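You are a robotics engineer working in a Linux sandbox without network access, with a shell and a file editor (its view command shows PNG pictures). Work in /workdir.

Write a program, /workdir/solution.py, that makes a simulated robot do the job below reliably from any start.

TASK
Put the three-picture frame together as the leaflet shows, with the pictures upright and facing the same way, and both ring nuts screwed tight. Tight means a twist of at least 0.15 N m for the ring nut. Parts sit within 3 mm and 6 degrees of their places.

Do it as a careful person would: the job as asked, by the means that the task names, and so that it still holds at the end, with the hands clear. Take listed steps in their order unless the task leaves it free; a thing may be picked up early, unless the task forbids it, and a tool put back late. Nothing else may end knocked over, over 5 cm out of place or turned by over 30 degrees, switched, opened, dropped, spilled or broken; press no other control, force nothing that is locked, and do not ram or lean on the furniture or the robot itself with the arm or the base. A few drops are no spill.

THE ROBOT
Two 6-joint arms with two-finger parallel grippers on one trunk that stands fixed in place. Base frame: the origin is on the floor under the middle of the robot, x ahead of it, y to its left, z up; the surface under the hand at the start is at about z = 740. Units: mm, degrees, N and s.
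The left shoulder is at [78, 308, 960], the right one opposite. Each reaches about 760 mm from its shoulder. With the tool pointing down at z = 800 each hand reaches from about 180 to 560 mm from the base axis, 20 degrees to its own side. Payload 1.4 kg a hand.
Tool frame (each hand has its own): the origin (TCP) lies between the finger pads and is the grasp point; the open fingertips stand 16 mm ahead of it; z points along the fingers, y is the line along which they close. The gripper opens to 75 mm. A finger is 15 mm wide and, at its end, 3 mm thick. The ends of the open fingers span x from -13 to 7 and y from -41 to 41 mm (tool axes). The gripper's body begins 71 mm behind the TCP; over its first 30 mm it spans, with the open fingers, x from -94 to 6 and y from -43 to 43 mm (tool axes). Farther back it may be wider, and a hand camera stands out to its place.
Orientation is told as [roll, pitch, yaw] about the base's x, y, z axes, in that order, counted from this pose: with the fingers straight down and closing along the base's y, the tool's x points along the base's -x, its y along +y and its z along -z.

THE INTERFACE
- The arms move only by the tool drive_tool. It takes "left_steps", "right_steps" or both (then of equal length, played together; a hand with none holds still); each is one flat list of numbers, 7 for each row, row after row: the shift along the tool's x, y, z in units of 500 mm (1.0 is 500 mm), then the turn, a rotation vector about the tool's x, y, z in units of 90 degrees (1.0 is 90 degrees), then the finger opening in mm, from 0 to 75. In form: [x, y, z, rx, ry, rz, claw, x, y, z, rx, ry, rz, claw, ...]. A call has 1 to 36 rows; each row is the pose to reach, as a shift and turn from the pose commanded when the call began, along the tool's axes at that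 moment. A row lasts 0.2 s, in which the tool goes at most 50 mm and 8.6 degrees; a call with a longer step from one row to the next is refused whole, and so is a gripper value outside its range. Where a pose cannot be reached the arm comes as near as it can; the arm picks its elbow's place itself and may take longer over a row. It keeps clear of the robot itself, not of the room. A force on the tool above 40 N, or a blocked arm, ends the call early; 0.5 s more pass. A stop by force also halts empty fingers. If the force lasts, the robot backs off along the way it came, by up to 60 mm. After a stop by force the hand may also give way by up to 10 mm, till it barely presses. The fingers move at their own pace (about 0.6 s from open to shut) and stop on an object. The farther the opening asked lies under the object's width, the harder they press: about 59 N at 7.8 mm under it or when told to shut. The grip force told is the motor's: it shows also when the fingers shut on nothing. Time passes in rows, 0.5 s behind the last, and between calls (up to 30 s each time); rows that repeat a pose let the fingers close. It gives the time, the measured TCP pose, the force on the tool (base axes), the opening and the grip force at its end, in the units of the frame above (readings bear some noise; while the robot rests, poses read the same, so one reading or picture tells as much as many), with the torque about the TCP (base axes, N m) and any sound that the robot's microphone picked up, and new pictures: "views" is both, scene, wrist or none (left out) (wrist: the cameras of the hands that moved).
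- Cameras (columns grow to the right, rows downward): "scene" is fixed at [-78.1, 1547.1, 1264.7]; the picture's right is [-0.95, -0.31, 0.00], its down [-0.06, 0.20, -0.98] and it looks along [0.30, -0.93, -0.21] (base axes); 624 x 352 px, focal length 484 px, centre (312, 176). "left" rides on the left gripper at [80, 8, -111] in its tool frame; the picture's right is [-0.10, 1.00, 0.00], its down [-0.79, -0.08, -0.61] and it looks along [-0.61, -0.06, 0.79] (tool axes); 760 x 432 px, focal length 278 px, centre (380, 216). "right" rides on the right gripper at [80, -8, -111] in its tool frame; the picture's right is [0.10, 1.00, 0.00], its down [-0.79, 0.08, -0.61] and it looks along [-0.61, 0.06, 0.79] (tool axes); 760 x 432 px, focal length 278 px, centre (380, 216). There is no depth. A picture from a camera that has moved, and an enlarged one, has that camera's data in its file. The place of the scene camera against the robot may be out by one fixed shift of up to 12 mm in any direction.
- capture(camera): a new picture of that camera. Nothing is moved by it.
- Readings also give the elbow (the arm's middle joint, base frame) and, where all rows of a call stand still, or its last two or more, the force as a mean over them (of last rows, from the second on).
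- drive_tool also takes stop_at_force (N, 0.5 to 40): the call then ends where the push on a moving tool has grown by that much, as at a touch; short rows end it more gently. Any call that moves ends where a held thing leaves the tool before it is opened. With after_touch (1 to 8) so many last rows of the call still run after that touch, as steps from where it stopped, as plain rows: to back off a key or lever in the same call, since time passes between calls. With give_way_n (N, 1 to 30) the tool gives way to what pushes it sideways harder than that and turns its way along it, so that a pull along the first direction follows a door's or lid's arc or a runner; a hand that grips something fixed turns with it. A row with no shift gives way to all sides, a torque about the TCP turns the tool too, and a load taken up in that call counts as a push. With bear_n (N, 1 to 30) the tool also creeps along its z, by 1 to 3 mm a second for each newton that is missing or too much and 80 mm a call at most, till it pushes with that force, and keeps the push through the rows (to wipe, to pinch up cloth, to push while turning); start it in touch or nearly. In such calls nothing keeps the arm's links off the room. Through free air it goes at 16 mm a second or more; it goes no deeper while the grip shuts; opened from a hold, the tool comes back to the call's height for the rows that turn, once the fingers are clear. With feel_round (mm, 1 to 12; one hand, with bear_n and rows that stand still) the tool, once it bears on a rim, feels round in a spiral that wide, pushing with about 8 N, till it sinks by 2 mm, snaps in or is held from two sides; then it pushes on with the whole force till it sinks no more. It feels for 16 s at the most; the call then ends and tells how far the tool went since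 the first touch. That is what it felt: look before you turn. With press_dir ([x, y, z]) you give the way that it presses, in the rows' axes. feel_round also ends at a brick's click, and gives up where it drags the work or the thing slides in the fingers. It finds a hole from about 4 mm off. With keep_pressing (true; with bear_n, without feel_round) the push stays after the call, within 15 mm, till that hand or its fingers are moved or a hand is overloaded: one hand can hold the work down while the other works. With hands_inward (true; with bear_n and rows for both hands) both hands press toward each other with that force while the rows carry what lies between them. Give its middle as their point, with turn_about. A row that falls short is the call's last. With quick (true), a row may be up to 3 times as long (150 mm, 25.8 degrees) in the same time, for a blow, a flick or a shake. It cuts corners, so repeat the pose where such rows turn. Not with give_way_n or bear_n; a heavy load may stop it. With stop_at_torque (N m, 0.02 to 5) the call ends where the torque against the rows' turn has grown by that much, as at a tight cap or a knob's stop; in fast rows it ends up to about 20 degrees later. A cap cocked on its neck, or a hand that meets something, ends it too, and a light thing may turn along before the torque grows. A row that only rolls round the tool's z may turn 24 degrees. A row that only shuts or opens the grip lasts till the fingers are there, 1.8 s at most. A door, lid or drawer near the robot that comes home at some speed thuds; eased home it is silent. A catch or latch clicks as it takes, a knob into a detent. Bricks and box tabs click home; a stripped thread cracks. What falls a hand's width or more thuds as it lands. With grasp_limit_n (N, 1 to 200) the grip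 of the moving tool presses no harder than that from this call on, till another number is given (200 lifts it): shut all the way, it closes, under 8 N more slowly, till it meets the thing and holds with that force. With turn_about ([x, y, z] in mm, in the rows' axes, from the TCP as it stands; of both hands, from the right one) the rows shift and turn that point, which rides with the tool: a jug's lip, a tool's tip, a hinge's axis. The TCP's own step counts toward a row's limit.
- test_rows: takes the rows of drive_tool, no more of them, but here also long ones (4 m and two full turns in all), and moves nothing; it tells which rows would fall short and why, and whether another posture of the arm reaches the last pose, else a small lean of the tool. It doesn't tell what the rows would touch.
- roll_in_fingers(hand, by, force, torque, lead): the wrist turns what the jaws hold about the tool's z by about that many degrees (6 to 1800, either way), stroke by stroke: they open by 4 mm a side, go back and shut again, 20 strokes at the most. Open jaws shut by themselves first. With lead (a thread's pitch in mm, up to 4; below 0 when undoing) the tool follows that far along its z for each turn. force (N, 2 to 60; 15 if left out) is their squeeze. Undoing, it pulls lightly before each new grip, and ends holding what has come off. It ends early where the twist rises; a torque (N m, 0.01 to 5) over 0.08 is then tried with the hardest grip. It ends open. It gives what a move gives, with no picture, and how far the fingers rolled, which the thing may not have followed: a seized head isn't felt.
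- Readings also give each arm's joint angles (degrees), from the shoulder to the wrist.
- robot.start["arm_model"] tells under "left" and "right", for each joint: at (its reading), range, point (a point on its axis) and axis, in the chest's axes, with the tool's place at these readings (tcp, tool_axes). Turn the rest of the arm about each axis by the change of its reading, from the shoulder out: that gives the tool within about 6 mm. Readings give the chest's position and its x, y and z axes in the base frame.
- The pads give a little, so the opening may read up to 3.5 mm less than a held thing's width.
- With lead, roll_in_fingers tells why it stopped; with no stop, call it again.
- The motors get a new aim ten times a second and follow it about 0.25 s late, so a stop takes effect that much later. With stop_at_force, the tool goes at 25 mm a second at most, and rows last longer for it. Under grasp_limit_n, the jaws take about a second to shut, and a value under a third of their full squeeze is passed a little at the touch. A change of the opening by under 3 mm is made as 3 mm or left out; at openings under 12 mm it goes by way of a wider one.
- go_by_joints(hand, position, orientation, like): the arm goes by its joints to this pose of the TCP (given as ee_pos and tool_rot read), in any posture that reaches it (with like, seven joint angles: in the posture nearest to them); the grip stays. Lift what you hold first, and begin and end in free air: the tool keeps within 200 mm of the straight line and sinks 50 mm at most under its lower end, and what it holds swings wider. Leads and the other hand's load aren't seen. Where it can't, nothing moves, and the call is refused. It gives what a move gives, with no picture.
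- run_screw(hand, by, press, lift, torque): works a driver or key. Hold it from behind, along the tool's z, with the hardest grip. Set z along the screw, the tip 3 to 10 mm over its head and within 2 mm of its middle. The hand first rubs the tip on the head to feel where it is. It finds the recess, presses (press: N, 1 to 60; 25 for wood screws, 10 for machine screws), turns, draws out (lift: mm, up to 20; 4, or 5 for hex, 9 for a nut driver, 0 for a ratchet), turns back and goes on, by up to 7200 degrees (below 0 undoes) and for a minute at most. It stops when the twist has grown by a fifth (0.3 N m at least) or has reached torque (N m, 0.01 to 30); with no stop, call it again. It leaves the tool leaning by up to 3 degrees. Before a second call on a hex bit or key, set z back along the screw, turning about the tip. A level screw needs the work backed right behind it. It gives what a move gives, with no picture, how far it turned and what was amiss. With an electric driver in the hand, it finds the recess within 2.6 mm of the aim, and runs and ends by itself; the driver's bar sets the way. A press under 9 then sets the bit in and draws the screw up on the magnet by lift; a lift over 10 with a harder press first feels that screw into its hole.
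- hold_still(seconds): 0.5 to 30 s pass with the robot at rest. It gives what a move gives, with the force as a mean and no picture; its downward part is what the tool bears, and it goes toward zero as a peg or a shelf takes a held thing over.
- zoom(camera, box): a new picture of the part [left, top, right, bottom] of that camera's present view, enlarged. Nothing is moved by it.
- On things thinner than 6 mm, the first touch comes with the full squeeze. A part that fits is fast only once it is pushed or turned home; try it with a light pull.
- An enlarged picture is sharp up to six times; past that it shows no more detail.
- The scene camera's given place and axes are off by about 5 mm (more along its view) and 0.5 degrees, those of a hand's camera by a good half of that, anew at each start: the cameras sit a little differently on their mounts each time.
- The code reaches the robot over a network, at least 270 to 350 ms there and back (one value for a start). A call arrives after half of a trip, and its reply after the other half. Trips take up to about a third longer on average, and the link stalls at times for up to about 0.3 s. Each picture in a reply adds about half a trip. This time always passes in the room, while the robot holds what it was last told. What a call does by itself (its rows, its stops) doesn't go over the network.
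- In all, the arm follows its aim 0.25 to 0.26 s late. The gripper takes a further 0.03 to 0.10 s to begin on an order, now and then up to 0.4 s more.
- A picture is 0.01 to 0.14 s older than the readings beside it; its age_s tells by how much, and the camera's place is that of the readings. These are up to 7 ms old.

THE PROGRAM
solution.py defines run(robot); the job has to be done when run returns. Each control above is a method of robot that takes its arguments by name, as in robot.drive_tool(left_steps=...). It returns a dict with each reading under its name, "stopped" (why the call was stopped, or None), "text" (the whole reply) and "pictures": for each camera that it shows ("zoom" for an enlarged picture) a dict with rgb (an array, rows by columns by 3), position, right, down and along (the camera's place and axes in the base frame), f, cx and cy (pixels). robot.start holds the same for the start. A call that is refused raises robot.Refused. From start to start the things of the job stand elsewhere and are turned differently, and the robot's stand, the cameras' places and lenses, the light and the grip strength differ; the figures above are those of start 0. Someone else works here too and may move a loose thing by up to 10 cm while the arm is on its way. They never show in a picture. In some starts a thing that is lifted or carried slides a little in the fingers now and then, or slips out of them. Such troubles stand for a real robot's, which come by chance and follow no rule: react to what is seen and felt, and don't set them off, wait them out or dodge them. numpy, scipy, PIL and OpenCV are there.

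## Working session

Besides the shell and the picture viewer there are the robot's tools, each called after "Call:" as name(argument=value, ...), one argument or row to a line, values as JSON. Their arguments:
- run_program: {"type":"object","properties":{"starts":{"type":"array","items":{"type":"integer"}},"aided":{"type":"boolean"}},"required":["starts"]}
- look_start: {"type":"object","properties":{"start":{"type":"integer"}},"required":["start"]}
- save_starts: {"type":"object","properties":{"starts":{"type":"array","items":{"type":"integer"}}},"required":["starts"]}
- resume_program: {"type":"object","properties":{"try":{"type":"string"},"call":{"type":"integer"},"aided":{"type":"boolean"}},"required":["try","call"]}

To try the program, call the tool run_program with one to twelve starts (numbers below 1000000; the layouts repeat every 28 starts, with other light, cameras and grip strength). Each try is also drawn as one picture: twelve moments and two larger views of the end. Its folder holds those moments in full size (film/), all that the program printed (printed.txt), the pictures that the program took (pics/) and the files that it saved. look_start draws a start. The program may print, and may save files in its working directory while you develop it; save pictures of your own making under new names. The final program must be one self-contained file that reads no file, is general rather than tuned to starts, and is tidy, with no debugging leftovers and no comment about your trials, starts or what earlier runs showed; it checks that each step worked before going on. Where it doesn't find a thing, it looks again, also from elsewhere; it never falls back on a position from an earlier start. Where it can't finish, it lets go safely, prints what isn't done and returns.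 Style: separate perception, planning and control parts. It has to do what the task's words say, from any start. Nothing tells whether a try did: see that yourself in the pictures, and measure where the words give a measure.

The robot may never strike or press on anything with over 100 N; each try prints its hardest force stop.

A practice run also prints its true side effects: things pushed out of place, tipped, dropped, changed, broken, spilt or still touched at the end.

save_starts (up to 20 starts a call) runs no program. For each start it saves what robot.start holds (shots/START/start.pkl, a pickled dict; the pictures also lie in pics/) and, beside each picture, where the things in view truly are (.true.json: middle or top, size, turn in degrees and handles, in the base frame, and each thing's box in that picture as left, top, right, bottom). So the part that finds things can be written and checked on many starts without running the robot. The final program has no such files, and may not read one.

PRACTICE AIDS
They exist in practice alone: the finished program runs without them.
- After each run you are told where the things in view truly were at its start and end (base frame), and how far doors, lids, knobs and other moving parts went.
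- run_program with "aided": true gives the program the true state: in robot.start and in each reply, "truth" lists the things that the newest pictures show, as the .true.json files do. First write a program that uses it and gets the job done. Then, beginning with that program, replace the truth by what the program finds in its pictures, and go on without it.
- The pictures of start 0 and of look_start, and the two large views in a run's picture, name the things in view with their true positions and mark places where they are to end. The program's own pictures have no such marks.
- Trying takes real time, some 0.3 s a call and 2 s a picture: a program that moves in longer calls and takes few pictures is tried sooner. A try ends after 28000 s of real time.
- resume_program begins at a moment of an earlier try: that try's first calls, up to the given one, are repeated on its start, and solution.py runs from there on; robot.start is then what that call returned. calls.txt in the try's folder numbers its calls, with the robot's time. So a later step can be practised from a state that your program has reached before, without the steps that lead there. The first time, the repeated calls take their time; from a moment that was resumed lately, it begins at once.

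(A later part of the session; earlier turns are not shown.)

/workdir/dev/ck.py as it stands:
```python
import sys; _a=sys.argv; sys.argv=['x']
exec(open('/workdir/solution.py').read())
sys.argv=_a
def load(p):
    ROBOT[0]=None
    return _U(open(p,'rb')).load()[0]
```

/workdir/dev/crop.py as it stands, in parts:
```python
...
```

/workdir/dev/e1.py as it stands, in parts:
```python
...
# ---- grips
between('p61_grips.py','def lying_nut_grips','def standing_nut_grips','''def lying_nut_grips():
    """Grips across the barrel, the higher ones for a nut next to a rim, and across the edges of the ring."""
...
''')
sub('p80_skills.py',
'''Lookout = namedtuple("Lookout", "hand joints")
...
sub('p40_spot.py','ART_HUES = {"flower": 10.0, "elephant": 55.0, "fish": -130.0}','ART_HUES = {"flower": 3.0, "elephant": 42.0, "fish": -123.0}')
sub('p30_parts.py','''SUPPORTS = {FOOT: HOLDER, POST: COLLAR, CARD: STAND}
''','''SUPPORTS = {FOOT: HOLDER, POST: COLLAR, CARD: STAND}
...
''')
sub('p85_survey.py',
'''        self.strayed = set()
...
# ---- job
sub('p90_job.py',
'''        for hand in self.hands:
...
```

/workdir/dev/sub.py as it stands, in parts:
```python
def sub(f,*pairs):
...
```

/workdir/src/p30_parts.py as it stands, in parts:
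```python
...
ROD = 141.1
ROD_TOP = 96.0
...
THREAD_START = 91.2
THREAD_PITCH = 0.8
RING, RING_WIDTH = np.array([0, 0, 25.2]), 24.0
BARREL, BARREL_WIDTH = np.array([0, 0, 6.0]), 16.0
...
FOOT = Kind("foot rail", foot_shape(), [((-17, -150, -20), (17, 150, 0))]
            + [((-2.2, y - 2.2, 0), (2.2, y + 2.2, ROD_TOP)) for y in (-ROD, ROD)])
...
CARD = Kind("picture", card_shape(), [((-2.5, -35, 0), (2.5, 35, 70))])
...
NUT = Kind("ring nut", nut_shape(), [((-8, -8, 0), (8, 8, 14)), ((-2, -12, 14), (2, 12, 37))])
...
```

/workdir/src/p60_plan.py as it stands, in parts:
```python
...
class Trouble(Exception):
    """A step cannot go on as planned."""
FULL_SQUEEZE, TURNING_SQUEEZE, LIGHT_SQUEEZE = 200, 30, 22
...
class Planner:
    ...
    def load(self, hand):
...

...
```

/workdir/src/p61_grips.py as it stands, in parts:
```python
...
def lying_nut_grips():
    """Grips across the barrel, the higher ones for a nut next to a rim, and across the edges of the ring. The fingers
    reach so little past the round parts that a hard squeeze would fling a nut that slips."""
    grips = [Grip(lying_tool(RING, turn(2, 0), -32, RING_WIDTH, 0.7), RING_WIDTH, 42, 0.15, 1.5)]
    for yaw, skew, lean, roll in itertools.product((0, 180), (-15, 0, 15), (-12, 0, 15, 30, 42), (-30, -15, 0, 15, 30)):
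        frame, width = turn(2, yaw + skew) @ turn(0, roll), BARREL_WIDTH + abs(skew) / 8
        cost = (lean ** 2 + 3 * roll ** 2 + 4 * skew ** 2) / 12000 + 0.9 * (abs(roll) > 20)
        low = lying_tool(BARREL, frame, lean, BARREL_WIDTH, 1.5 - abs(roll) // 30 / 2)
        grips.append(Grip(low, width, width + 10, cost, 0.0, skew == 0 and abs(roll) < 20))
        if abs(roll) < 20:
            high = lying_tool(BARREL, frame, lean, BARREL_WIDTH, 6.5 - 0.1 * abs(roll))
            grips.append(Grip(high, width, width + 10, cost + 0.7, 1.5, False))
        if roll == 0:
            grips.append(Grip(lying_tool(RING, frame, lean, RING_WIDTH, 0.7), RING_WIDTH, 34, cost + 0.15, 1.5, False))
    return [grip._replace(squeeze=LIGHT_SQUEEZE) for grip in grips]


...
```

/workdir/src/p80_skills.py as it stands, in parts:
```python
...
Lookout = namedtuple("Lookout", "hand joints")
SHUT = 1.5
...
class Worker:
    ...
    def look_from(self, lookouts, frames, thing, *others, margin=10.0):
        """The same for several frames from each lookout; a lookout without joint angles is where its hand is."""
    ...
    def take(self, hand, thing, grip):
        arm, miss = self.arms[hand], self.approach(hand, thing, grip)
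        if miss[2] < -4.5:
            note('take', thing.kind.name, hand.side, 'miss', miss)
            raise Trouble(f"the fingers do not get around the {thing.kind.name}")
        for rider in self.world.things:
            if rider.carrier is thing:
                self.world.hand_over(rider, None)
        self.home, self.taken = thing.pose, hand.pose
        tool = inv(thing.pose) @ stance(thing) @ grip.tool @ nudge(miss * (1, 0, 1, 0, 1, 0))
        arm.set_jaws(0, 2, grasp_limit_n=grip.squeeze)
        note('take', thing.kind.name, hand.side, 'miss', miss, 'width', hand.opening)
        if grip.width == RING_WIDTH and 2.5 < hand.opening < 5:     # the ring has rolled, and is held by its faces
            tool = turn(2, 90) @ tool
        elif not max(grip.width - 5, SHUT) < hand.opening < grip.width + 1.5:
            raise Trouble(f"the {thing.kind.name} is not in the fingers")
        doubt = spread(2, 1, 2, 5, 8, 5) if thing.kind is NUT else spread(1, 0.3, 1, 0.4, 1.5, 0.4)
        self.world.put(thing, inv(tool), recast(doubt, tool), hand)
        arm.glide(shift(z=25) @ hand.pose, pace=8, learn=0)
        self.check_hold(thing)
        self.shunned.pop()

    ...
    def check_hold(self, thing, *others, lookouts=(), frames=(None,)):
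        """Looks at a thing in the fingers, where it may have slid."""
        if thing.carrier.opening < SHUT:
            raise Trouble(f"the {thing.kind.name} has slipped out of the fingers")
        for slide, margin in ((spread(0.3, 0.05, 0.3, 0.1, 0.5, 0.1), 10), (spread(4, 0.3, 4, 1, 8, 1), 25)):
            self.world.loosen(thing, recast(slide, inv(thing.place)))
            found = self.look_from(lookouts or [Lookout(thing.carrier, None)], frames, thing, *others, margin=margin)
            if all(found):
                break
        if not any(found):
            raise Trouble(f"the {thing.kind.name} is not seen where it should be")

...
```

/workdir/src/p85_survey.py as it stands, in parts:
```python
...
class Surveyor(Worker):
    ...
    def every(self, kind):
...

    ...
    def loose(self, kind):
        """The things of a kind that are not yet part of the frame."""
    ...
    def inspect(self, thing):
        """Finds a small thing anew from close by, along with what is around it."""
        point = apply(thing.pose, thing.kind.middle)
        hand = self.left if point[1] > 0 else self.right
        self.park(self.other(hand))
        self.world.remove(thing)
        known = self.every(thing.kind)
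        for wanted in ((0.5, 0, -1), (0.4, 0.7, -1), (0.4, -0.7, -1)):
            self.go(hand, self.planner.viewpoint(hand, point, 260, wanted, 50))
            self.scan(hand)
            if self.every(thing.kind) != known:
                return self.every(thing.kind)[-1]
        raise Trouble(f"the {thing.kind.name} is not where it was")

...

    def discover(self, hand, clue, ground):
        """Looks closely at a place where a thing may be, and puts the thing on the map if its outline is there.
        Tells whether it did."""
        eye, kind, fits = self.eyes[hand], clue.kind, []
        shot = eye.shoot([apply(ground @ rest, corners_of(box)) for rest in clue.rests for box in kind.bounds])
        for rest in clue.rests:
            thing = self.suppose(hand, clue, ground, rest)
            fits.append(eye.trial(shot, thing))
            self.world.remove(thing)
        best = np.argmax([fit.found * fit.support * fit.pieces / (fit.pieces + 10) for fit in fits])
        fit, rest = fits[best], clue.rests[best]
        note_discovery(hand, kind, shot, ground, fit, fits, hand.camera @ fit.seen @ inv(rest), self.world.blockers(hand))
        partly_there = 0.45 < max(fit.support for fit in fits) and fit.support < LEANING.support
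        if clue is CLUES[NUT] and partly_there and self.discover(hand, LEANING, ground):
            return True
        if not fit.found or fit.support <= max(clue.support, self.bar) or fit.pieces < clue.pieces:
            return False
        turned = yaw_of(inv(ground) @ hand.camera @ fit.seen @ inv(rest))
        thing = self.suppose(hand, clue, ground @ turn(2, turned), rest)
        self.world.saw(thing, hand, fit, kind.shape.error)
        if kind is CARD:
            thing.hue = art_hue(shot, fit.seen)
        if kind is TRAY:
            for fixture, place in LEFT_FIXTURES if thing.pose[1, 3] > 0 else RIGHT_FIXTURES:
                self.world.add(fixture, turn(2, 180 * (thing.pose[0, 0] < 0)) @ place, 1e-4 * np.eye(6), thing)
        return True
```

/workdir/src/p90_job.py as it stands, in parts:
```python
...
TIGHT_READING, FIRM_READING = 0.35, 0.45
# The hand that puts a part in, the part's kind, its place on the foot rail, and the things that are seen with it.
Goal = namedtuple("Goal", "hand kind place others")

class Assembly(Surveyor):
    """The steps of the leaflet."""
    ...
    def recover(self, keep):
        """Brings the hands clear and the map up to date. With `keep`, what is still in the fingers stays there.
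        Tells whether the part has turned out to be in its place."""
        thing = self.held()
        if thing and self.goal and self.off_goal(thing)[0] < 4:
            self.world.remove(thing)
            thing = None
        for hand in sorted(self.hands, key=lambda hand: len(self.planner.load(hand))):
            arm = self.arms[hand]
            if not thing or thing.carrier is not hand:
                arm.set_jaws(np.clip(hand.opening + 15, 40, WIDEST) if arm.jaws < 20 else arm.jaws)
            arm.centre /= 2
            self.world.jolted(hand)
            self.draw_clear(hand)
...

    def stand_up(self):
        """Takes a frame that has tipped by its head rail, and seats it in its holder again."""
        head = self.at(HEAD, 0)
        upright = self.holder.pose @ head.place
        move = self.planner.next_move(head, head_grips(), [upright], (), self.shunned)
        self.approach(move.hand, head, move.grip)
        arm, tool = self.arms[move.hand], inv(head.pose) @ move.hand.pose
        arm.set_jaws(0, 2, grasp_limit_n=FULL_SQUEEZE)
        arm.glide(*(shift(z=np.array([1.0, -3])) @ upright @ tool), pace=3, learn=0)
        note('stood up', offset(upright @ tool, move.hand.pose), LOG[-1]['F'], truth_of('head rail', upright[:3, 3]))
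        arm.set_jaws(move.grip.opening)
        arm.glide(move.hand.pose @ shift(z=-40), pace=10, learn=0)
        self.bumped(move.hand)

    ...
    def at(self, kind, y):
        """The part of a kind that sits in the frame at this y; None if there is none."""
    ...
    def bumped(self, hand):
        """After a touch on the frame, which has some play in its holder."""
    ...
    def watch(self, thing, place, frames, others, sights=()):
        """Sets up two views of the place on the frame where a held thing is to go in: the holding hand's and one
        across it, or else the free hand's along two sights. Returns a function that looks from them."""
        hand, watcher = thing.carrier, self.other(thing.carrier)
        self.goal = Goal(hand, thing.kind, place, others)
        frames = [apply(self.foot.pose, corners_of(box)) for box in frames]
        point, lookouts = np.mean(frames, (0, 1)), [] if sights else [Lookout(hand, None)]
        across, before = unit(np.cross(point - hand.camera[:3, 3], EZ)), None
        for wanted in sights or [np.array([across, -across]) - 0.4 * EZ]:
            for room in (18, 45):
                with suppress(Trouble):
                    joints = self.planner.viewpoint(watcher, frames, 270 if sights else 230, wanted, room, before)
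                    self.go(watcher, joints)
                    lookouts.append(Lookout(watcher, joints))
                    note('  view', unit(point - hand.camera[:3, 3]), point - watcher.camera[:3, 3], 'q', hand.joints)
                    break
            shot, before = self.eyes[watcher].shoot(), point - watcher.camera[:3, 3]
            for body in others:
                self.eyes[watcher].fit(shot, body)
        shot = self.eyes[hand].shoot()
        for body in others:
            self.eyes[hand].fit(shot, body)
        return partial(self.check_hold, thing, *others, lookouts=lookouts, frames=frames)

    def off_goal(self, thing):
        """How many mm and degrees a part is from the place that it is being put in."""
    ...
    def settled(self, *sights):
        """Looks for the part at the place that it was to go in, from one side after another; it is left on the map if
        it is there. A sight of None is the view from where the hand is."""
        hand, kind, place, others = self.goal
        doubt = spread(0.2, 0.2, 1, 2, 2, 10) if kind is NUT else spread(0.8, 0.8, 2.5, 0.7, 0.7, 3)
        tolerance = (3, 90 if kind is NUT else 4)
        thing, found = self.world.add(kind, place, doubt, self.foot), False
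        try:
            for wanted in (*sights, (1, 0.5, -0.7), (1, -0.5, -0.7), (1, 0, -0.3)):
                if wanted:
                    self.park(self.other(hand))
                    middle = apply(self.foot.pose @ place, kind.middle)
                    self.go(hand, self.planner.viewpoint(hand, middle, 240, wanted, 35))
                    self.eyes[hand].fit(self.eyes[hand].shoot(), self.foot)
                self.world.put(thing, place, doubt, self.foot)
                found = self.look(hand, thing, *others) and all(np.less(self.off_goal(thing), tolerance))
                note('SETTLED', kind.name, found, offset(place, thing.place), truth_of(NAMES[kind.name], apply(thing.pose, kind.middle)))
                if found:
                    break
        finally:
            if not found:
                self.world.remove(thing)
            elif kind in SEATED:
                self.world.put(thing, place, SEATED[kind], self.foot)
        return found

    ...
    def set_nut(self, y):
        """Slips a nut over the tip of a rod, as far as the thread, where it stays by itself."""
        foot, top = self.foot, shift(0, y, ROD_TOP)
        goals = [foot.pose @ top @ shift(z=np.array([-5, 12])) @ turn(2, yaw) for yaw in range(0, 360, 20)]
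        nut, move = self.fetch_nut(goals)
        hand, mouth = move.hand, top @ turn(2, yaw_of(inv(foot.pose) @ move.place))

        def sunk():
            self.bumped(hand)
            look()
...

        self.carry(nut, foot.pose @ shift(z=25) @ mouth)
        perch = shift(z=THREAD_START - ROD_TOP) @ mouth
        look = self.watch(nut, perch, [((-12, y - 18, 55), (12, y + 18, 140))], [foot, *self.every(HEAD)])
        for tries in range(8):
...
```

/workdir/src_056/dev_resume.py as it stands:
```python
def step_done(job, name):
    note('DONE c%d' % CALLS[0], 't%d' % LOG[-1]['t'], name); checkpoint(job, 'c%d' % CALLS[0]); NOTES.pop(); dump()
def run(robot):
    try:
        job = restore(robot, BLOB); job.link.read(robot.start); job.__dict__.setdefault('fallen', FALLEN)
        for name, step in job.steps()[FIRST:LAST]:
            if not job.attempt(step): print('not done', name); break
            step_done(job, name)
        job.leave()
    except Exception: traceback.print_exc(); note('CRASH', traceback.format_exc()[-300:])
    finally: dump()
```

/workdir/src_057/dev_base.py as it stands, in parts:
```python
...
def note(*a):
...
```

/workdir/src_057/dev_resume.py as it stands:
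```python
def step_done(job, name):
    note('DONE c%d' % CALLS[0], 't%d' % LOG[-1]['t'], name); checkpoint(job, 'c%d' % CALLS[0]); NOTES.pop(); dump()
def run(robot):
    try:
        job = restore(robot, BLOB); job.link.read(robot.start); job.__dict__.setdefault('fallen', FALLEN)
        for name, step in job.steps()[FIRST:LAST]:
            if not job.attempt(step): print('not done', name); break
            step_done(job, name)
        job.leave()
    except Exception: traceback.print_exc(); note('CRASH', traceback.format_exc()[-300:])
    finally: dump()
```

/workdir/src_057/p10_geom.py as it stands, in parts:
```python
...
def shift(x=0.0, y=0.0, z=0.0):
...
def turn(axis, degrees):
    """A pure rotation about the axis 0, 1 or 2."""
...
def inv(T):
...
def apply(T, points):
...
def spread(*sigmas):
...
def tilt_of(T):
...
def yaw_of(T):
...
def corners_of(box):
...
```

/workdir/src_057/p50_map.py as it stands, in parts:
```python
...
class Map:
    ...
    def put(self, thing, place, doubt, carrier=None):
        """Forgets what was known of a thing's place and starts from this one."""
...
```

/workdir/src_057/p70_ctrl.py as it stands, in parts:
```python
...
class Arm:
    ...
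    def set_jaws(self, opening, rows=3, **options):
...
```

```bash
cd /workdir && awk '/take ring nut right/{f=1} f' runs/059_start184/notes.txt | cut -c1-135 | grep -v '^  v.* foot rail\|^  v.* head rail' | head -60; python3 - <<'E'
import pickle
L=pickle.load(open('/workdir/runs/059_start184/log.pkl','rb'))
print([(e['call'],e['w'],round(e['g']),[round(x) for x in e['F']]) for e in L if 450<e['call']<545 and e['side']=='right'])
E
```

```text
take ring nut right miss [-1.44 -0.38 -0.99 0.12 -0.16 -0.10] width 22.60
  v463 r ring nut z3.8 sup 0.86 66  [0.39 1.24 0.23 2.83 -1.40 -3.60] sd [4.30 3.00 2.90 5.10 7.90 5.00] 0.2s
  view [0.57 0.82 -0.07] [94.80 -196.64 -74.88] q [-17.85 7.35 132.37 -8.19 28.00 -37.94]
  level [0.21 -0.06 -0.20] [0.06 -0.01 -0.44 0.29 0.06 -0.23]
  v470 r ring nut z1.7 sup 0.86 34  [1.09 0.33 -0.13 0.97 -2.94 -3.00] sd [0.70 0.30 0.40 0.50 1.00 1.70] 0.0s
  v473 l ring nut z4.3 sup 0.93 23  [-0.12 0.38 0.09 -0.13 -0.22 -0.46] sd [1.10 0.90 0.50 0.50 1.00 1.70] 0.1s
  aim 0 [-2.25 0.26] h 8.9 [0.29 -0.20 -0.50]
  aim 1 [0.46 -0.90] h 7.3 [0.38 0.01 -0.43]
  aim 2 [1.23 -0.09] h 8.5 [0.08 -0.18 -0.29]
  v476 r ring nut z1.7 sup 0.83 42  [1.60 0.45 0.12 1.05 -3.62 -2.97] sd [0.70 0.30 0.40 0.50 1.10 1.70] 0.0s
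  v479 l ring nut z4.3 sup 0.93 24  [-0.47 0.10 -0.07 -0.22 0.54 0.15] sd [0.50 0.80 0.40 0.50 0.90 1.70] 0.0s
  aim 3 [0.02 0.32] h 6.9 [0.64 -1.11 -0.72]
STOP 469 stopped in row 2 (right hand): the held thing left the tool; the commanded pose is now the measured one
TROUBLE c470 the right arm was stopped: stopped in row 2 (right hand): the held thing left the tool; the commanded pose is now the meas
  v480 r ring nut z3.7 sup 0.31 41 LOST [0.60 -0.27 0.22 -0.59 -1.37 -0.26] sd [0.70 0.30 0.30 0.50 1.00 1.70] 0.1s
  v481 r ring nut z2.4 sup 0.78 35  [9.97 0.52 1.01 -4.59 0.73 0.57] sd [5.50 1.50 4.50 2.10 7.80 2.00] 0.1s
  view [0.56 0.82 -0.07] [88.06 -199.41 -76.90] q [-18.53 9.33 127.15 5.50 29.00 -45.70]
  level [-0.33 1.08 -0.76] [-0.06 -0.39 -0.01 -0.60 -0.87 0.51]
  v488 r ring nut z1.9 sup 0.72 31  [-0.22 0.08 -0.59 -1.54 3.95 0.47] sd [1.50 0.50 0.40 1.00 2.40 1.90] 0.0s
  v491 l ring nut z3.2 sup 0.65 26  [-0.89 -1.58 0.18 2.02 -4.32 4.93] sd [1.80 1.30 1.40 1.00 2.30 1.90] 0.1s
  v494 r ring nut z1.4 sup 0.75 20  [-0.05 -0.04 0.23 -1.62 -1.44 -0.05] sd [5.60 1.50 5.00 2.20 7.90 2.00] 0.1s
  v497 l ring nut z2.4 sup 0.51 29 LOST [-0.32 -0.73 -0.43 0.69 -0.15 -0.42] sd [3.00 1.30 0.70 1.80 5.70 2.00] 0.1s
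  aim 0 [-3.05 -0.73] h 8.4 [1.44 -4.66 0.76]
  level [0.11 0.43 -0.71] [0.04 -0.33 -0.19 -0.45 -1.16 0.19]
  aim 1 [-2.06 -2.09] h 8.2 [0.11 0.43 -0.71]
  aim 2 [-0.35 -2.20] h 7.2 [0.26 0.54 -0.64]
  v500 r ring nut z1.9 sup 0.69 30  [-0.46 -0.01 -0.35 -1.31 3.34 1.38] sd [2.90 0.90 0.70 1.80 5.70 2.00] 0.1s
  v503 l ring nut z3.2 sup 0.53 38 LOST [-0.03 -3.21 -0.87 1.74 -0.84 1.68] sd [1.80 1.20 0.70 1.00 1.50 2.00] 0.1s
  v506 r ring nut z1.4 sup 0.68 20  [-0.25 -0.12 -0.01 -0.97 0.38 0.44] sd [5.70 1.50 5.10 2.20 8.00 2.20] 0.1s
  v509 l ring nut z2.4 sup 0.54 31 LOST [0.86 -2.41 -0.90 2.71 -4.46 3.71] sd [3.20 1.30 1.00 2.00 6.50 2.10] 0.1s
  aim 3 [-1.25 -0.31] h 7.1 [-0.36 3.46 -0.29]
  level [0.05 0.85 -0.19] [0.13 -0.29 -0.41 -0.46 -1.57 0.25]
  v512 r ring nut z1.9 sup 0.72 30  [0.81 -0.18 -0.27 -1.06 0.39 0.29] sd [3.10 0.90 0.80 1.90 6.50 2.10] 0.0s
  v515 l ring nut z3.2 sup 0.50 40 LOST [-0.56 -2.40 -0.89 -0.76 -3.52 6.55] sd [1.90 1.10 0.70 1.20 1.60 2.10] 0.1s
  v518 r ring nut z1.4 sup 0.72 20  [-0.21 -0.25 -0.24 -1.08 1.47 0.22] sd [5.80 1.50 5.20 2.30 8.00 2.30] 0.1s
  v521 l ring nut z2.4 sup 0.58 31  [-1.13 -2.73 -1.48 1.27 -2.50 4.14] sd [3.20 1.30 1.00 2.00 6.50 2.20] 0.1s
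  aim 4 [-2.57 0.33] h 6.7 [-0.24 -1.45 0.18]
  aim 5 [1.09 -1.81] h 9.2 [-0.55 -1.87 -0.04]
  aim 6 [0.08 -1.78] h 8.3 [-0.33 -1.64 0.01]
  v524 r ring nut z1.8 sup 0.72 30  [-0.42 0.15 -0.49 -0.17 2.47 0.99] sd [1.00 0.40 0.40 1.40 1.90 2.00] 0.0s
  v527 l ring nut z3.2 sup 0.49 38 LOST [-0.25 -3.52 -0.85 1.65 0.25 3.44] sd [0.60 1.00 0.40 1.10 1.20 1.90] 0.1s
  v530 r ring nut z1.4 sup 0.67 20  [-0.35 0.06 0.06 0.58 -0.05 -0.19] sd [5.70 1.30 5.10 2.10 7.90 2.10] 0.1s
  v533 l ring nut z2.4 sup 0.53 32 LOST [2.22 -0.11 0.05 4.26 -6.22 1.13] sd [3.10 1.30 0.80 1.90 6.20 2.10] 0.1s
  aim 7 [-1.47 -0.42] h 8.1 [-0.59 0.18 0.89]
  aim 8 [0.03 1.76] h 7.4 [-0.56 0.18 1.25]
  v536 r ring nut z1.9 sup 0.70 31  [0.23 0.29 -0.16 0.74 0.40 -0.14] sd [3.10 0.80 0.80 1.90 6.30 2.10] 0.0s
  v539 l ring nut z3.2 sup 0.50 34 LOST [-0.66 -3.60 -0.63 4.74 0.06 2.56] sd [1.70 1.10 0.50 1.30 1.60 2.00] 0.1s
  v542 r ring nut z1.4 sup 0.66 21  [-0.93 -0.16 0.01 0.70 -1.16 -0.23] sd [5.80 1.40 5.20 2.20 8.00 2.30] 0.1s
  v545 l ring nut z2.4 sup 0.49 29 LOST [2.67 0.54 1.22 1.76 -6.70 0.36] sd [3.20 1.30 0.90 2.00 6.60 2.20] 0.1s
  aim 9 [-1.20 -1.58] h 7.2 [-0.45 1.16 0.79]
  aim 10 [-1.03 0.64] h 7.6 [-0.47 1.19 1.17]
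  v548 r ring nut z1.8 sup 0.68 31  [0.87 0.48 -0.02 0.78 -0.10 -0.34] sd [3.20 0.80 0.90 2.00 6.60 2.20] 0.1s
  v551 l ring nut z3.2 sup 0.46 38 LOST [-0.39 -4.35 -0.55 0.98 -1.15 4.57] sd [1.80 1.10 0.50 1.30 1.70 2.10] 0.1s
  v554 r ring nut z1.4 sup 0.67 21  [-1.34 -0.17 -0.10 0.52 0.60 -0.24] sd [5.80 1.40 5.20 2.20 8.00 2.40] 0.1s
  v557 l ring nut z2.4 sup 0.43 34 LOST [3.03 0.15 1.09 1.42 -7.79 -1.35] sd [3.30 1.30 1.00 2.00 6.60 2.30] 0.1s
  aim 11 [-0.45 0.12] h 7.7 [-0.29 1.43 0.99]
  PECK c516 [2.58 1.41 6.19]
  v560 r ring nut z1.8 sup 0.67 31  [0.72 0.25 0.04 0.98 -1.40 -0.29] sd [3.20 0.80 0.90 2.00 6.60 2.30] 0.1s
  v563 l ring nut z3.2 sup 0.56 30  [-0.73 -3.52 1.12 4.35 -0.35 5.41] sd [1.90 1.10 0.90 1.40 1.60 2.30] 0.1s
  v566 r ring nut z1.4 sup 0.60 21  [-1.94 -0.44 -0.23 0.04 1.43 -0.20] sd [5.70 1.40 5.20 2.20 8.00 2.20] 0.1s
[(451, 41.5, 0, [-1, 1, 1]), (453, 41.5, 0, [-3, -3, 4]), (454, 22.6, 19, [-1, 0, 3]), (455, 22.6, 19, [-1, 0, -3]), (457, 22.6, 21, [0, -1, 1]), (461, 22.6, 21, [1, 0, 2]), (464, 22.6, 21, [0, 0, 1]), (465, 22.6, 21, [-1, -1, 2]), (466, 22.3, 22, [2, 0, -1]), (472, 3.8, 23, [1, 1, -6]), (476, 3.8, 23, [-1, 3, -6]), (480, 3.5, 22, [1, -1, 1]), (485, 3.5, 22, [-2, 1, -1]), (486, 3.5, 21, [-1, -2, 1]), (487, 3.5, 21, [-1, 0, -2]), (492, 3.5, 21, [0, 0, 1]), (497, 3.5, 21, [0, -1, 0]), (498, 3.5, 21, [0, -2, -1]), (499, 3.5, 22, [3, -4, -1]), (504, 3.5, 21, [-1, -2, 0]), (505, 3.5, 21, [-1, -2, -1]), (510, 3.5, 22, [0, -1, -1]), (511, 3.5, 21, [-2, -2, -2]), (516, 3.5, 21, [-3, -1, 4]), (522, 3.5, 22, [0, 0, -5]), (525, 3.8, 21, [-3, 1, 10]), (530, 3.8, 21, [-3, 4, 11]), (539, 4.1, 22, [-3, 3, 11])]
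```

```bash
cd /workdir && python3 dev/crop.py runs/059_start184 40 476 479 481 488 491 563 && cp view/a.png view/b.png && python3 dev/crop.py runs/059_start122 40 619 625 628 631 635 639
```

```text
(no output)
```

View /workdir/view/b.png

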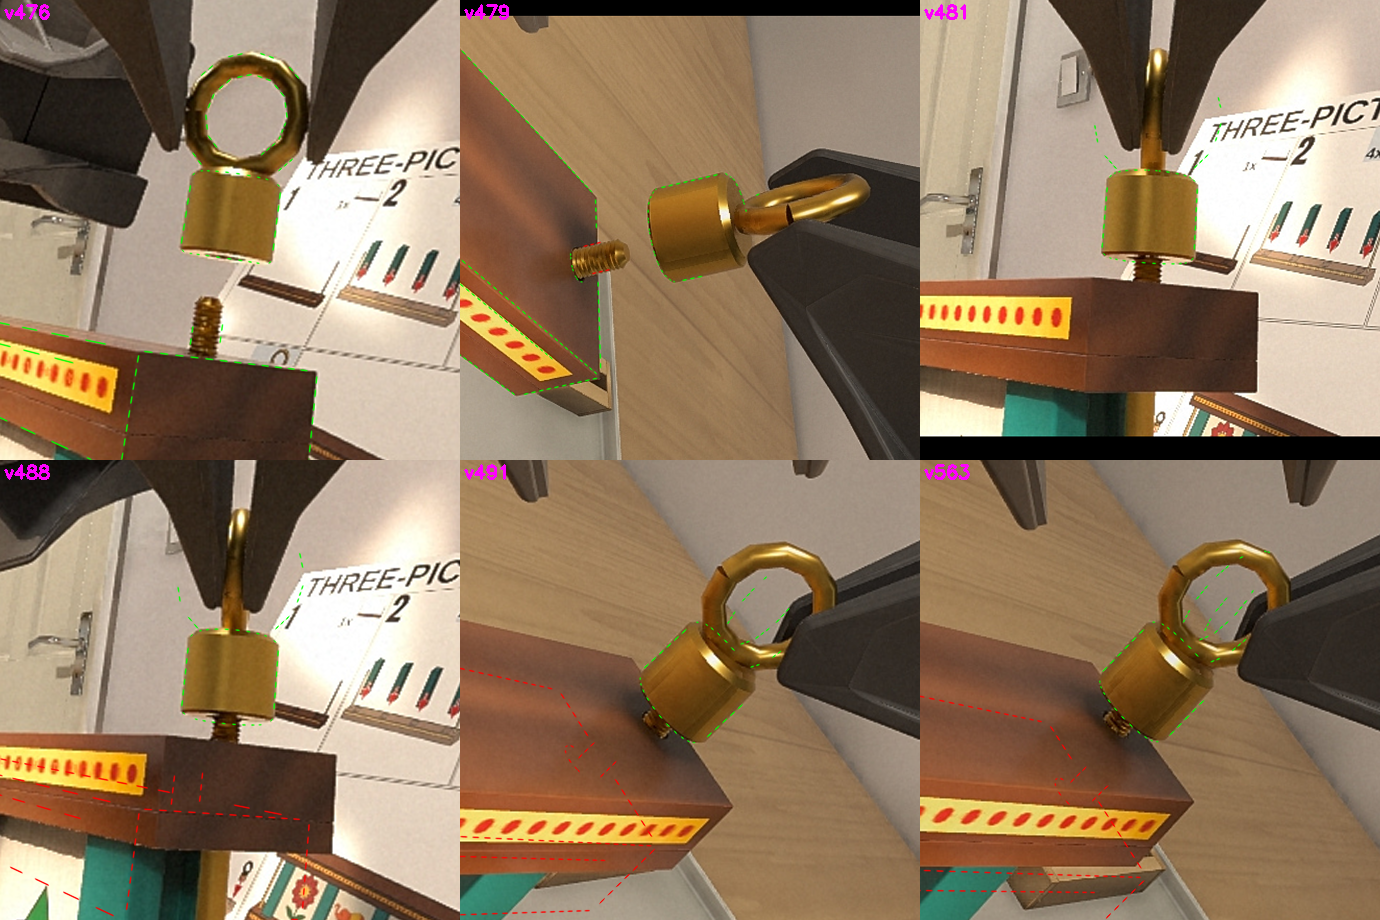

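View /workdir/view/a.png

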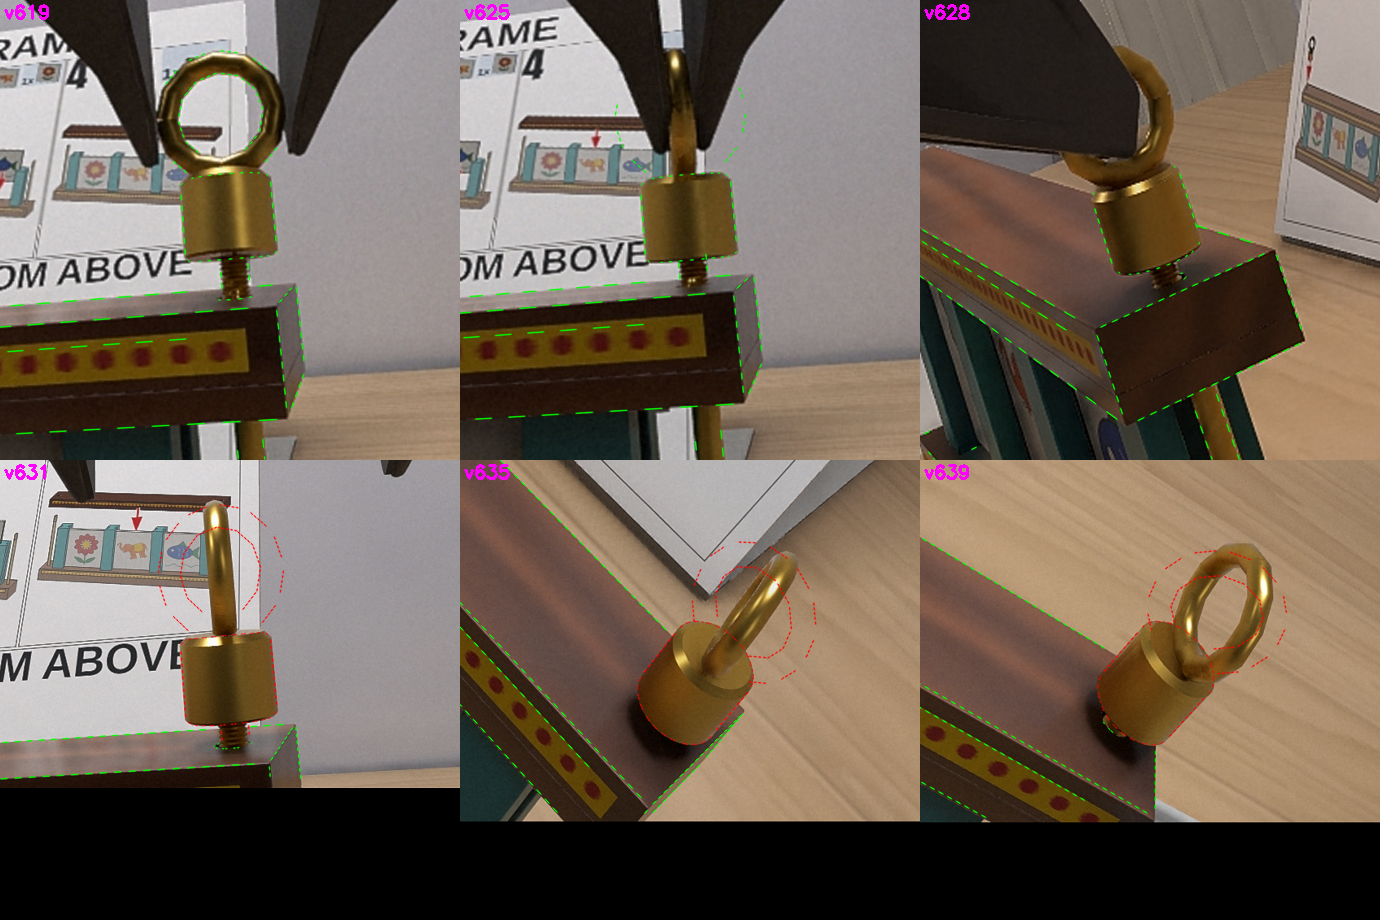

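```bash
cd /workdir && python3 dev/flings.py 059 | cut -c1-200; grep -h 'SETTLED ring nut True' runs/05[2457]_*/notes.txt | awk '{print $9}' | tr -d ']' | python3 -c "
import sys,numpy as np; a=np.abs([float(x) for x in sys.stdin]); print(len(a),np.percentile(a,[50,90,99,100]))"; grep -h 'SETTLED ring nut' runs/059_*/notes.txt | cut -c1-70 | grep True;  grep -h 'nut at' runs/059_*/notes.txt | head -40 | cut -c1-60 | paste - -
```

```text
059_start122 24.00 c+2 took [340.   5. 755.] stop [339.   9. 778.] -> ['at 346,7 tilt 11', 'at 562,211 tilt 0', 'at 346,7 tilt 11']
059_start145 16.00 c+4 took [551. 257. 764.] stop [354.  35. 780.] -> ['at 583,289 tilt 16', 'at 349,28 tilt 11', 'at 349,25 tilt 10']
059_start156 24.00 c+15 took [ 366. -234.  754.] stop [451.  11. 926.] -> ['at 535,10 tilt 11', 'at 538,-11 tilt 11']
059_start182 16.00 c+4 took [511. 346. 763.] stop [508. 344. 920.] -> ['at 619,205 tilt 0', 'at 514,319 tilt 1', 'at 514,319 tilt 2']
059_start184 24.00 c+16 took [ 328. -103.  761.] stop [ 446. -287.  912.] -> []
78 [0.595  1.641  4.3683 4.53  ]
SETTLED ring nut True [-0.01 -0.06 0.22 0.35 0.01 1.07] ([515.0, -271.
SETTLED ring nut True [-0.01 -0.03 0.47 -0.19 -0.63 1.24] ([515.0, 11.
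SETTLED ring nut True [0.04 -0.09 0.20 0.32 -0.36 0.17] ([465.0, -171.
SETTLED ring nut True [0.02 0.13 2.61 -0.20 2.03 2.86] ([465.0, 111.0,
SETTLED ring nut True [-0.10 0.01 -0.12 -1.33 0.44 0.57] ([515.0, -171
SETTLED ring nut True [-0.01 -0.01 0.57 -0.03 -0.30 2.14] ([515.0, 111
SETTLED ring nut True [0.01 -0.01 0.25 -0.12 -0.68 -0.83] ([465.0, -27
SETTLED ring nut True [-0.01 -0.02 0.13 0.10 -0.45 -0.32] ([465.0, 11.
SETTLED ring nut True [0.00 -0.04 0.24 -0.26 -0.44 5.38] ([465.0, -171
SETTLED ring nut True [0.03 -0.04 0.54 0.22 -0.11 -2.18] ([465.0, 111.
SETTLED ring nut True [-0.02 -0.07 0.38 0.04 -1.22 -0.96] ([465.0, -12
SETTLED ring nut True [0.01 -0.02 -0.20 -0.07 0.65 0.95] ([465.0, 161.
SETTLED ring nut True [0.01 -0.03 0.24 0.10 -0.67 0.57] ([465.0, -221.
SETTLED ring nut True [-0.01 -0.04 -0.06 0.16 -0.31 -1.61] ([465.0, 61
SETTLED ring nut True [-0.00 -0.01 0.47 0.05 0.07 -0.61] ([465.0, -121
SETTLED ring nut True [-0.00 -0.02 0.56 0.27 -0.31 1.08] ([465.0, 161.
  nut at [0.41 0.50 -2.42 0.32 1.99 0.07]	  nut at [0.22 0.32 -4.56 0.36 1.47 0.08]
  nut at [3.52 -2.63 5.57 -0.13 1.16 -1.80]	  nut at [1.29 1.21 4.58 -0.53 1.18 0.15]
  nut at [2.72 -0.92 2.79 -1.65 0.64 0.05]	  nut at [0.36 -0.05 -4.62 -0.81 0.60 -0.16]
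  nut at [0.42 -0.60 -4.11 -1.48 -1.07 0.89]	  nut at [-0.41 0.54 -2.72 0.79 -0.87 0.34]
  nut at [-0.02 0.38 -2.57 1.15 -1.00 0.20]	  nut at [0.02 0.00 -4.61 1.22 -0.95 0.09]
  nut at [0.12 0.51 -1.71 -1.18 2.20 -0.27]	  nut at [0.15 0.63 -1.78 -1.40 2.42 -0.45]
  nut at [0.11 0.66 -1.85 -1.44 2.79 -0.63]	  nut at [0.52 0.23 -3.37 -0.93 1.81 -0.88]
  nut at [0.16 -0.24 -2.77 -0.09 0.57 0.63]	  nut at [-0.26 -0.38 -2.90 -2.00 1.13 0.46]
  nut at [-0.28 0.08 -4.73 -1.42 0.63 0.41]	  nut at [0.18 -0.56 -4.48 -1.31 -0.99 0.17]
  nut at [-0.11 0.44 -2.69 -0.26 -0.55 0.15]	  nut at [0.13 0.30 -3.03 -0.27 -1.08 0.19]
  nut at [0.30 -0.08 -4.98 -0.35 -1.18 0.19]	  nut at [0.12 -0.09 -2.30 -1.16 -1.08 0.13]
  nut at [0.05 -0.27 -2.77 -1.28 -1.36 0.18]	  nut at [0.43 -0.62 -4.36 -1.34 -1.67 0.18]
  nut at [-0.36 0.34 -1.91 0.64 -1.16 0.19]	  nut at [-0.31 0.12 -4.32 0.96 -0.33 0.26]
  nut at [0.22 -0.72 -4.30 -1.61 -1.09 -0.07]	  nut at [0.12 0.53 -2.54 1.58 -0.33 0.06]
  nut at [0.02 0.37 -3.37 1.69 -0.33 0.04]	  nut at [0.09 0.47 -4.71 1.73 -0.48 -0.07]
  nut at [-0.51 -0.65 -0.94 -1.19 -0.60 0.12]	  nut at [-0.51 -0.74 -1.41 -1.18 -0.64 0.08]
  nut at [-0.17 -0.23 -3.70 -1.28 -0.11 0.19]	  nut at [0.22 0.53 -2.04 1.27 -0.49 0.25]
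  nut at [0.11 0.33 -2.77 1.39 -0.66 0.20]	  nut at [0.15 0.20 -4.80 1.19 -0.90 0.22]
  nut at [0.38 0.43 -4.29 1.59 -1.05 -0.39]	  nut at [0.04 0.32 -4.52 1.16 -0.62 -0.41]
  nut at [0.16 -0.58 -4.54 -1.47 -1.66 -0.41]	
```

```bash
cd /workdir && W=150 ./nt 059_start181 | grep -B8 -A3 TROUBLE | grep -v ORIENT | head -30; grep -B8 TROUBLE runs/059_start181/notes.txt | grep '^  v' | cut -c1-130
```

```text
  aim 2 [-0.39 -0.29 -0.22 -0.27] h 8.2 [0.26 0.19 -0.09]
  PECK c338 [-1.10 -0.77 -3.27] [-0.99 -0.77 -3.70]
  grooves [-0.30 -5.08 -3.19] [0.16 -6.27 -3.67] [-0.09 -1.00] [-0.18 -0.86]
  grooves [-0.75 -5.09 -21.14] [0.45 -6.12 -21.23] [-0.24 -0.89] [-0.20 -0.82]
card in [-1.04 -0.12 54.81 -0.03 0.76 0.06]
SETTLED picture True [-0.02 -0.00 -0.12 -0.02 -0.02 0.34] None
DONE c348 t580 picture 3
move head rail 0.22 right lean 30 34.00 [464.39 -76.04 847.04] True
TROUBLE c353 the head rail is not where it was 
D v356 l leaflet score 0.67  sup [1.00] 8 at 780,-80 tilt 0 dz 0 
  v340 r post z4.1 sup 0.97 35  [-0.79 0.01 -1.09 -0.07 0.05 -0.30] sd [0.50 0.30 0.60 2.50 2.50 1.00] 0.3s
  v341 r post z4.1 sup 0.94 35  [0.42 -0.18 -0.96 -0.26 0.04 0.14] sd [0.40 0.30 0.60 2.50 2.50 1.00] 0.2s
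  v342 r picture z4.1 sup 0.90 24  [-0.15 0.01 0.62 -0.00 -0.44 0.35] sd [0.90 0.80 2.50 0.70 0.70 3.00] 0.1s
  v343 r head rail z1.0 sup 0.17 33 LOST [-0.84 2.51 -3.72 0.71 0.05 0.27] sd [1.00 1.70 1.10 0.40 0.50 0.30] 0.1s
  v344 r head rail z1.0 sup 0.47 45 LOST [18.21 -1.16 -0.12 2.68 1.77 1.30] sd [3.20 3.50 3.20 3.00 3.00 3.00] 0.2s
```

```bash
cd /workdir && python3 - <<'E'
import sys; sys.path.insert(0,'dev')
from sub import *
sub('p61_grips.py', '''    """Grips across the barrel, the higher ones for a nut next to a rim, and across the edges of the ring. The fingers
    reach so little past the round parts that a hard squeeze would fling a nut that slips."""''',
'''    """Grips across the barrel, the higher ones for a nut next to a rim, and across the edges of the ring. The fingers
    reach so little past those that a hard squeeze would fling a nut that slips."""''',
'''    return [grip._replace(squeeze=LIGHT_SQUEEZE) for grip in grips]
''', '''    return [grip._replace(squeeze=LIGHT_SQUEEZE) if grip.width == RING_WIDTH else grip for grip in grips]
''')
sub('p80_skills.py', '''        if grip.width == RING_WIDTH and 2.5 < hand.opening < 5:     # the ring has rolled, and is held by its faces
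            tool = turn(2, 90) @ tool
        elif not max(grip.width - 5, SHUT) < hand.opening < grip.width + 1.5:
            raise Trouble(f"the {thing.kind.name} is not in the fingers")
''', '''        widths = (RING_WIDTH, RING_THICKNESS) if grip.width == RING_WIDTH else (grip.width,)
        if not any(max(width - 5, SHUT) < hand.opening < width + 1.5 for width in widths):
            raise Trouble(f"the {thing.kind.name} is not in the fingers")
''', '''        """Looks at a thing in the fingers, where it may have slid."""
        if thing.carrier.opening < SHUT:
            raise Trouble(f"the {thing.kind.name} has slipped out of the fingers")
''', '''        """Looks at a thing in the fingers, where it may have slid. A nut may have spun, too, so that it is now held
        by the faces of its ring."""
        hand = thing.carrier
        if hand.opening < SHUT:
            raise Trouble(f"the {thing.kind.name} has slipped out of the fingers")
        if thing.kind is NUT and hand.opening < RING_THICKNESS + 1.5 and abs(thing.place[1, 0]) < 0.7:
            self.world.put(thing, thing.place @ turn(2, 90), spread(1, 4, 3, 6, 3, 5), hand)
''', '''self.look_from(lookouts or [Lookout(thing.carrier, None)], frames''', '''self.look_from(lookouts or [Lookout(hand, None)], frames''')
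sub('p30_parts.py', '''RING, RING_WIDTH = np.array([0, 0, 25.2]), 24.0''', '''RING, RING_WIDTH, RING_THICKNESS = np.array([0, 0, 25.2]), 24.0, 4.0''')
sub('p90_job.py', '''        if thing and self.goal and self.off_goal(thing)[0] < 4:
''', '''        if thing and self.goal and self.arrived(thing):
''', '''    def stand_up(self):''', '''    def arrived(self, thing):
        """Whether a held part is in its place. A nut near its rod counts as that unless it is seen elsewhere, since
        once the thread has it, lifting it would take the frame along."""
        if thing.kind is NUT and self.off_goal(thing)[0] < 25:
            self.bumped(thing.carrier)
            try:
                self.check_hold(thing, *self.goal.others)
            except Trouble:
                return True
        note('arrived?', *self.off_goal(thing))
        return self.off_goal(thing)[0] < 4

    def stand_up(self):''',
'''        tolerance = (3, 90 if kind is NUT else 4)
''', '''        spins, tolerance = ((0, 90, 45, -45), (3, 180)) if kind is NUT else ((0,), (3, 4))
''', '''            for wanted in (*sights, (1, 0.5, -0.7), (1, -0.5, -0.7), (1, 0, -0.3)):
                if wanted:
''', '''            for wanted, spin in itertools.product((*sights, (1, 0.5, -0.7), (1, -0.5, -0.7), (1, 0, -0.3)), spins):
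                if wanted and not spin:
''', '''                self.world.put(thing, place, doubt, self.foot)
                found =''', '''                self.world.put(thing, place @ turn(2, spin), doubt, self.foot)
                found =''',
'''        foot, top = self.foot, shift(0, y, ROD_TOP)
        goals''', '''        if self.at(NUT, y):
            return
        foot, top = self.foot, shift(0, y, ROD_TOP)
        goals''',
'''        perch = shift(z=THREAD_START - ROD_TOP) @ mouth
''', '''        self.arms[hand].set_jaws(0, 2, grasp_limit_n=FULL_SQUEEZE)
        perch = shift(z=THREAD_START - ROD_TOP) @ mouth
''')
sub('p85_survey.py', '''            if self.every(thing.kind) != known:
                return self.every(thing.kind)[-1]
''', '''            if self.loose(thing.kind) != known:
                return self.loose(thing.kind)[-1]
''', '''        known = self.every(thing.kind)
        for wanted''', '''        known = self.loose(thing.kind)
        for wanted''',
'''        if kind is CARD:
            thing.hue''', '''        if kind is NUT:
            self.claim(thing)
        if kind is CARD:
            thing.hue''',
'''    def discover(self''', '''    def claim(self, nut):
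        """A nut that is found at the tip of a rod is part of the frame."""
        for foot, y in itertools.product(self.every(FOOT), (-ROD, ROD)):
            perch = shift(0, y, THREAD_START)
            place = inv(foot.pose @ perch) @ nut.pose
            if np.hypot(*place[:2, 3]) < 8 and abs(place[2, 3]) < 12 and tilt_of(place) < 15:
                self.world.put(nut, perch @ turn(2, yaw_of(place)), spread(0.2, 0.2, 1, 2, 2, 10), foot)

    def discover(self''')
E
grep -n "def recast" -A6 src/p10_geom.py; sed -n '/def set_nut/,/self.release/p' src/p90_job.py
```

```text
75:def recast(doubt, T):
76-    """The covariance of nudges of the pose T, as that of nudges of the frame that T is given in."""
77-    return adjoint(T) @ doubt @ adjoint(T).T
78-
79-
80-def unit(v):
81-    return v / np.maximum(np.linalg.norm(v, axis=-1, keepdims=True), 1e-9)
    def set_nut(self, y):
        """Slips a nut over the tip of a rod, as far as the thread, where it stays by itself."""
        if self.at(NUT, y):
            return
        foot, top = self.foot, shift(0, y, ROD_TOP)
        goals = [foot.pose @ top @ shift(z=np.array([-5, 12])) @ turn(2, yaw) for yaw in range(0, 360, 20)]
        nut, move = self.fetch_nut(goals)
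        hand, mouth = move.hand, top @ turn(2, yaw_of(inv(foot.pose) @ move.place))

        def sunk():
            self.bumped(hand)
            look()
            note('  nut at', offset(foot.pose @ mouth, nut.pose))
            miss = (inv(foot.pose @ top) @ nut.pose)[:3, 3]
            return np.hypot(*miss[:2]), -miss[2]

        self.carry(nut, foot.pose @ shift(z=25) @ mouth)
        self.arms[hand].set_jaws(0, 2, grasp_limit_n=FULL_SQUEEZE)
        perch = shift(z=THREAD_START - ROD_TOP) @ mouth
        look = self.watch(nut, perch, [((-12, y - 18, 55), (12, y + 18, 140))], [foot, *self.every(HEAD)])
        for tries in range(8):
            rate = self.peck(nut, foot, mouth, np.zeros((1, 3)), look, (0.6, 0.6), 5, tries)
            aside, depth = sunk()
            # If the thread has caught the nut after all, a short lift shows it; a long one would take the frame along.
            for push, enough in ((3.5, 3.8), (6, 3.8), (9, 3.0), (-6, 3.0), (12, 3.0)):
                if 0.4 < depth < enough and aside < 1 + 0.6 * depth:
                    self.arms[hand].dip(push * rate)
                    aside, depth = sunk()
            if aside < 3.5 and depth > 3.0:
                break
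            self.lower(nut, foot, [shift(z=16) @ mouth])
        else:
            raise Trouble("the ring nut does not go onto the rod")
        self.release(nut, move.grip.opening)
```

```bash
cd /workdir && python3 - <<'E'
import sys; sys.path.insert(0,'dev')
from sub import *
sub('p90_job.py', '''# The hand that puts a part in, the part's kind, its place on the foot rail, and the things that are seen with it.
Goal = namedtuple("Goal", "hand kind place others")''', '''# The hand that puts a part in, the part's kind, its place on the foot rail, the things that are seen with it, and the
# points that frame the pictures of it.
Goal = namedtuple("Goal", "hand kind place others frames")''',
'''        self.goal = Goal(hand, thing.kind, place, others)
        frames = [apply(self.foot.pose, corners_of(box)) for box in frames]
''', '''        frames = [apply(self.foot.pose, corners_of(box)) for box in frames]
        self.goal = Goal(hand, thing.kind, place, others, frames)
''', '''        hand, kind, place, others = self.goal
''', '''        hand, kind, place, others, _ = self.goal
''', '''self.check_hold(thing, *self.goal.others)''', '''self.check_hold(thing, *self.goal.others, frames=self.goal.frames)''')
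E
cat > src/dev_spin.py <<'E'
_release, _settled = Assembly.release, Assembly.settled
N = [0]
def release_t(self, thing, opening):
    N[0] += 1
    if N[0] == 1:
        self.goal = self.goal._replace(place=self.goal.place @ turn(2, 90))
        thing.place = thing.place @ shift(3, 0, 7)
        raise Trouble('test arrived')
    if N[0] == 2:
        Assembly.settled = lambda self, *s: False
    _release(self, thing, opening)
Assembly.release = release_t
E
./blob.sh runs/059_start184/c426.pkl; echo 'FIRST, LAST = 9, 13' >> src/dev_blob.py; ./mk.sh src/dev_truth.py src/dev_blob.py src/dev_spin.py src/dev_resume.py
```

```text
(no output)
```

Call:
resume_program(
  try="059_start184",
  call=426,
  aided=true,
)

```text
start 184: the program ran to its end; ended at 776 s after 0 calls; force stops 0; side effects: none; picture: runs/060_start184/film.png
truly, at the start (base frame, mm): grooved post middle [343.0, 262.0, 788.0], turned -98.0 degrees; grooved post middle [330.0, 173.0, 788.0], turned -98.0 degrees; grooved post middle [412.0, 252.0, 788.0], turned -98.0 degrees; grooved post middle [399.0, 163.0, 788.0], turned -98.0 degrees; small flower picture middle [446.0, -507.0, 780.0], turned -85.0 degrees; small elephant picture middle [346.0, -516.0, 780.0], turned -85.0 degrees; small fish picture middle [545.0, -498.0, 780.0], turned -85.0 degrees; head rail middle [437.0, -409.0, 753.0], turned 5.0 degrees; ring nut middle [636.0, 195.0, 746.0], turned 2.0 degrees; ring nut middle [519.0, 127.0, 751.0], turned -53.0 degrees; small picture tray middle [442.0, -471.0, 749.0], turned -85.0 degrees; frame post tray middle [434.0, 198.0, 748.0], turned -98.0 degrees
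truly, at the end (base frame, mm): grooved post middle [466.0, -8.0, 810.0], turned -89.0 degrees; grooved post middle [466.0, -170.0, 810.0], turned -90.0 degrees; grooved post middle [465.0, -89.0, 810.0], turned -90.0 degrees; grooved post middle [466.0, -251.0, 810.0], turned -90.0 degrees; small flower picture middle [465.0, -48.0, 812.0], turned -90.0 degrees; small elephant picture middle [465.0, -129.0, 812.0], turned -90.0 degrees; small fish picture middle [466.0, -210.0, 812.0], turned -90.0 degrees; head rail middle [466.0, -130.0, 856.0], turned 90.0 degrees; ring nut middle [636.0, 195.0, 746.0], turned 2.0 degrees; ring nut middle [519.0, 127.0, 751.0], turned -53.0 degrees; foot rail middle [465.0, -129.0, 815.0], turned -90.0 degrees; frame holder middle [465.0, -130.0, 753.0], turned -90.0 degrees; picture frame leaflet middle [749.0, -94.0, 873.0], turned -87.0 degrees; small picture tray middle [442.0, -471.0, 749.0], turned -85.0 degrees; frame post tray middle [434.0, 198.0, 748.0], turned -98.0 degrees
Traceback (most recent call last):
  File "solution.py", line 2720, in run
    job = restore(robot, BLOB); job.link.read(robot.start); job.__dict__.setdefault('fallen', FALLEN)
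  File "solution.py", line 2676, in restore
    ROBOT[0] = robot; w, CALLS[0] = _U(io.BytesIO(zlib.decompress(base64.b64decode(blob)))).load(); return w
                                    ~~~~~~~~~~~~~~~~~~~~~~~~~~~~~~~~~~~~~~~~~~~~~~~~~~~~~~~~~~~~^^
TypeError: Goal.__new__() missing 1 required positional argument: 'frames'
```

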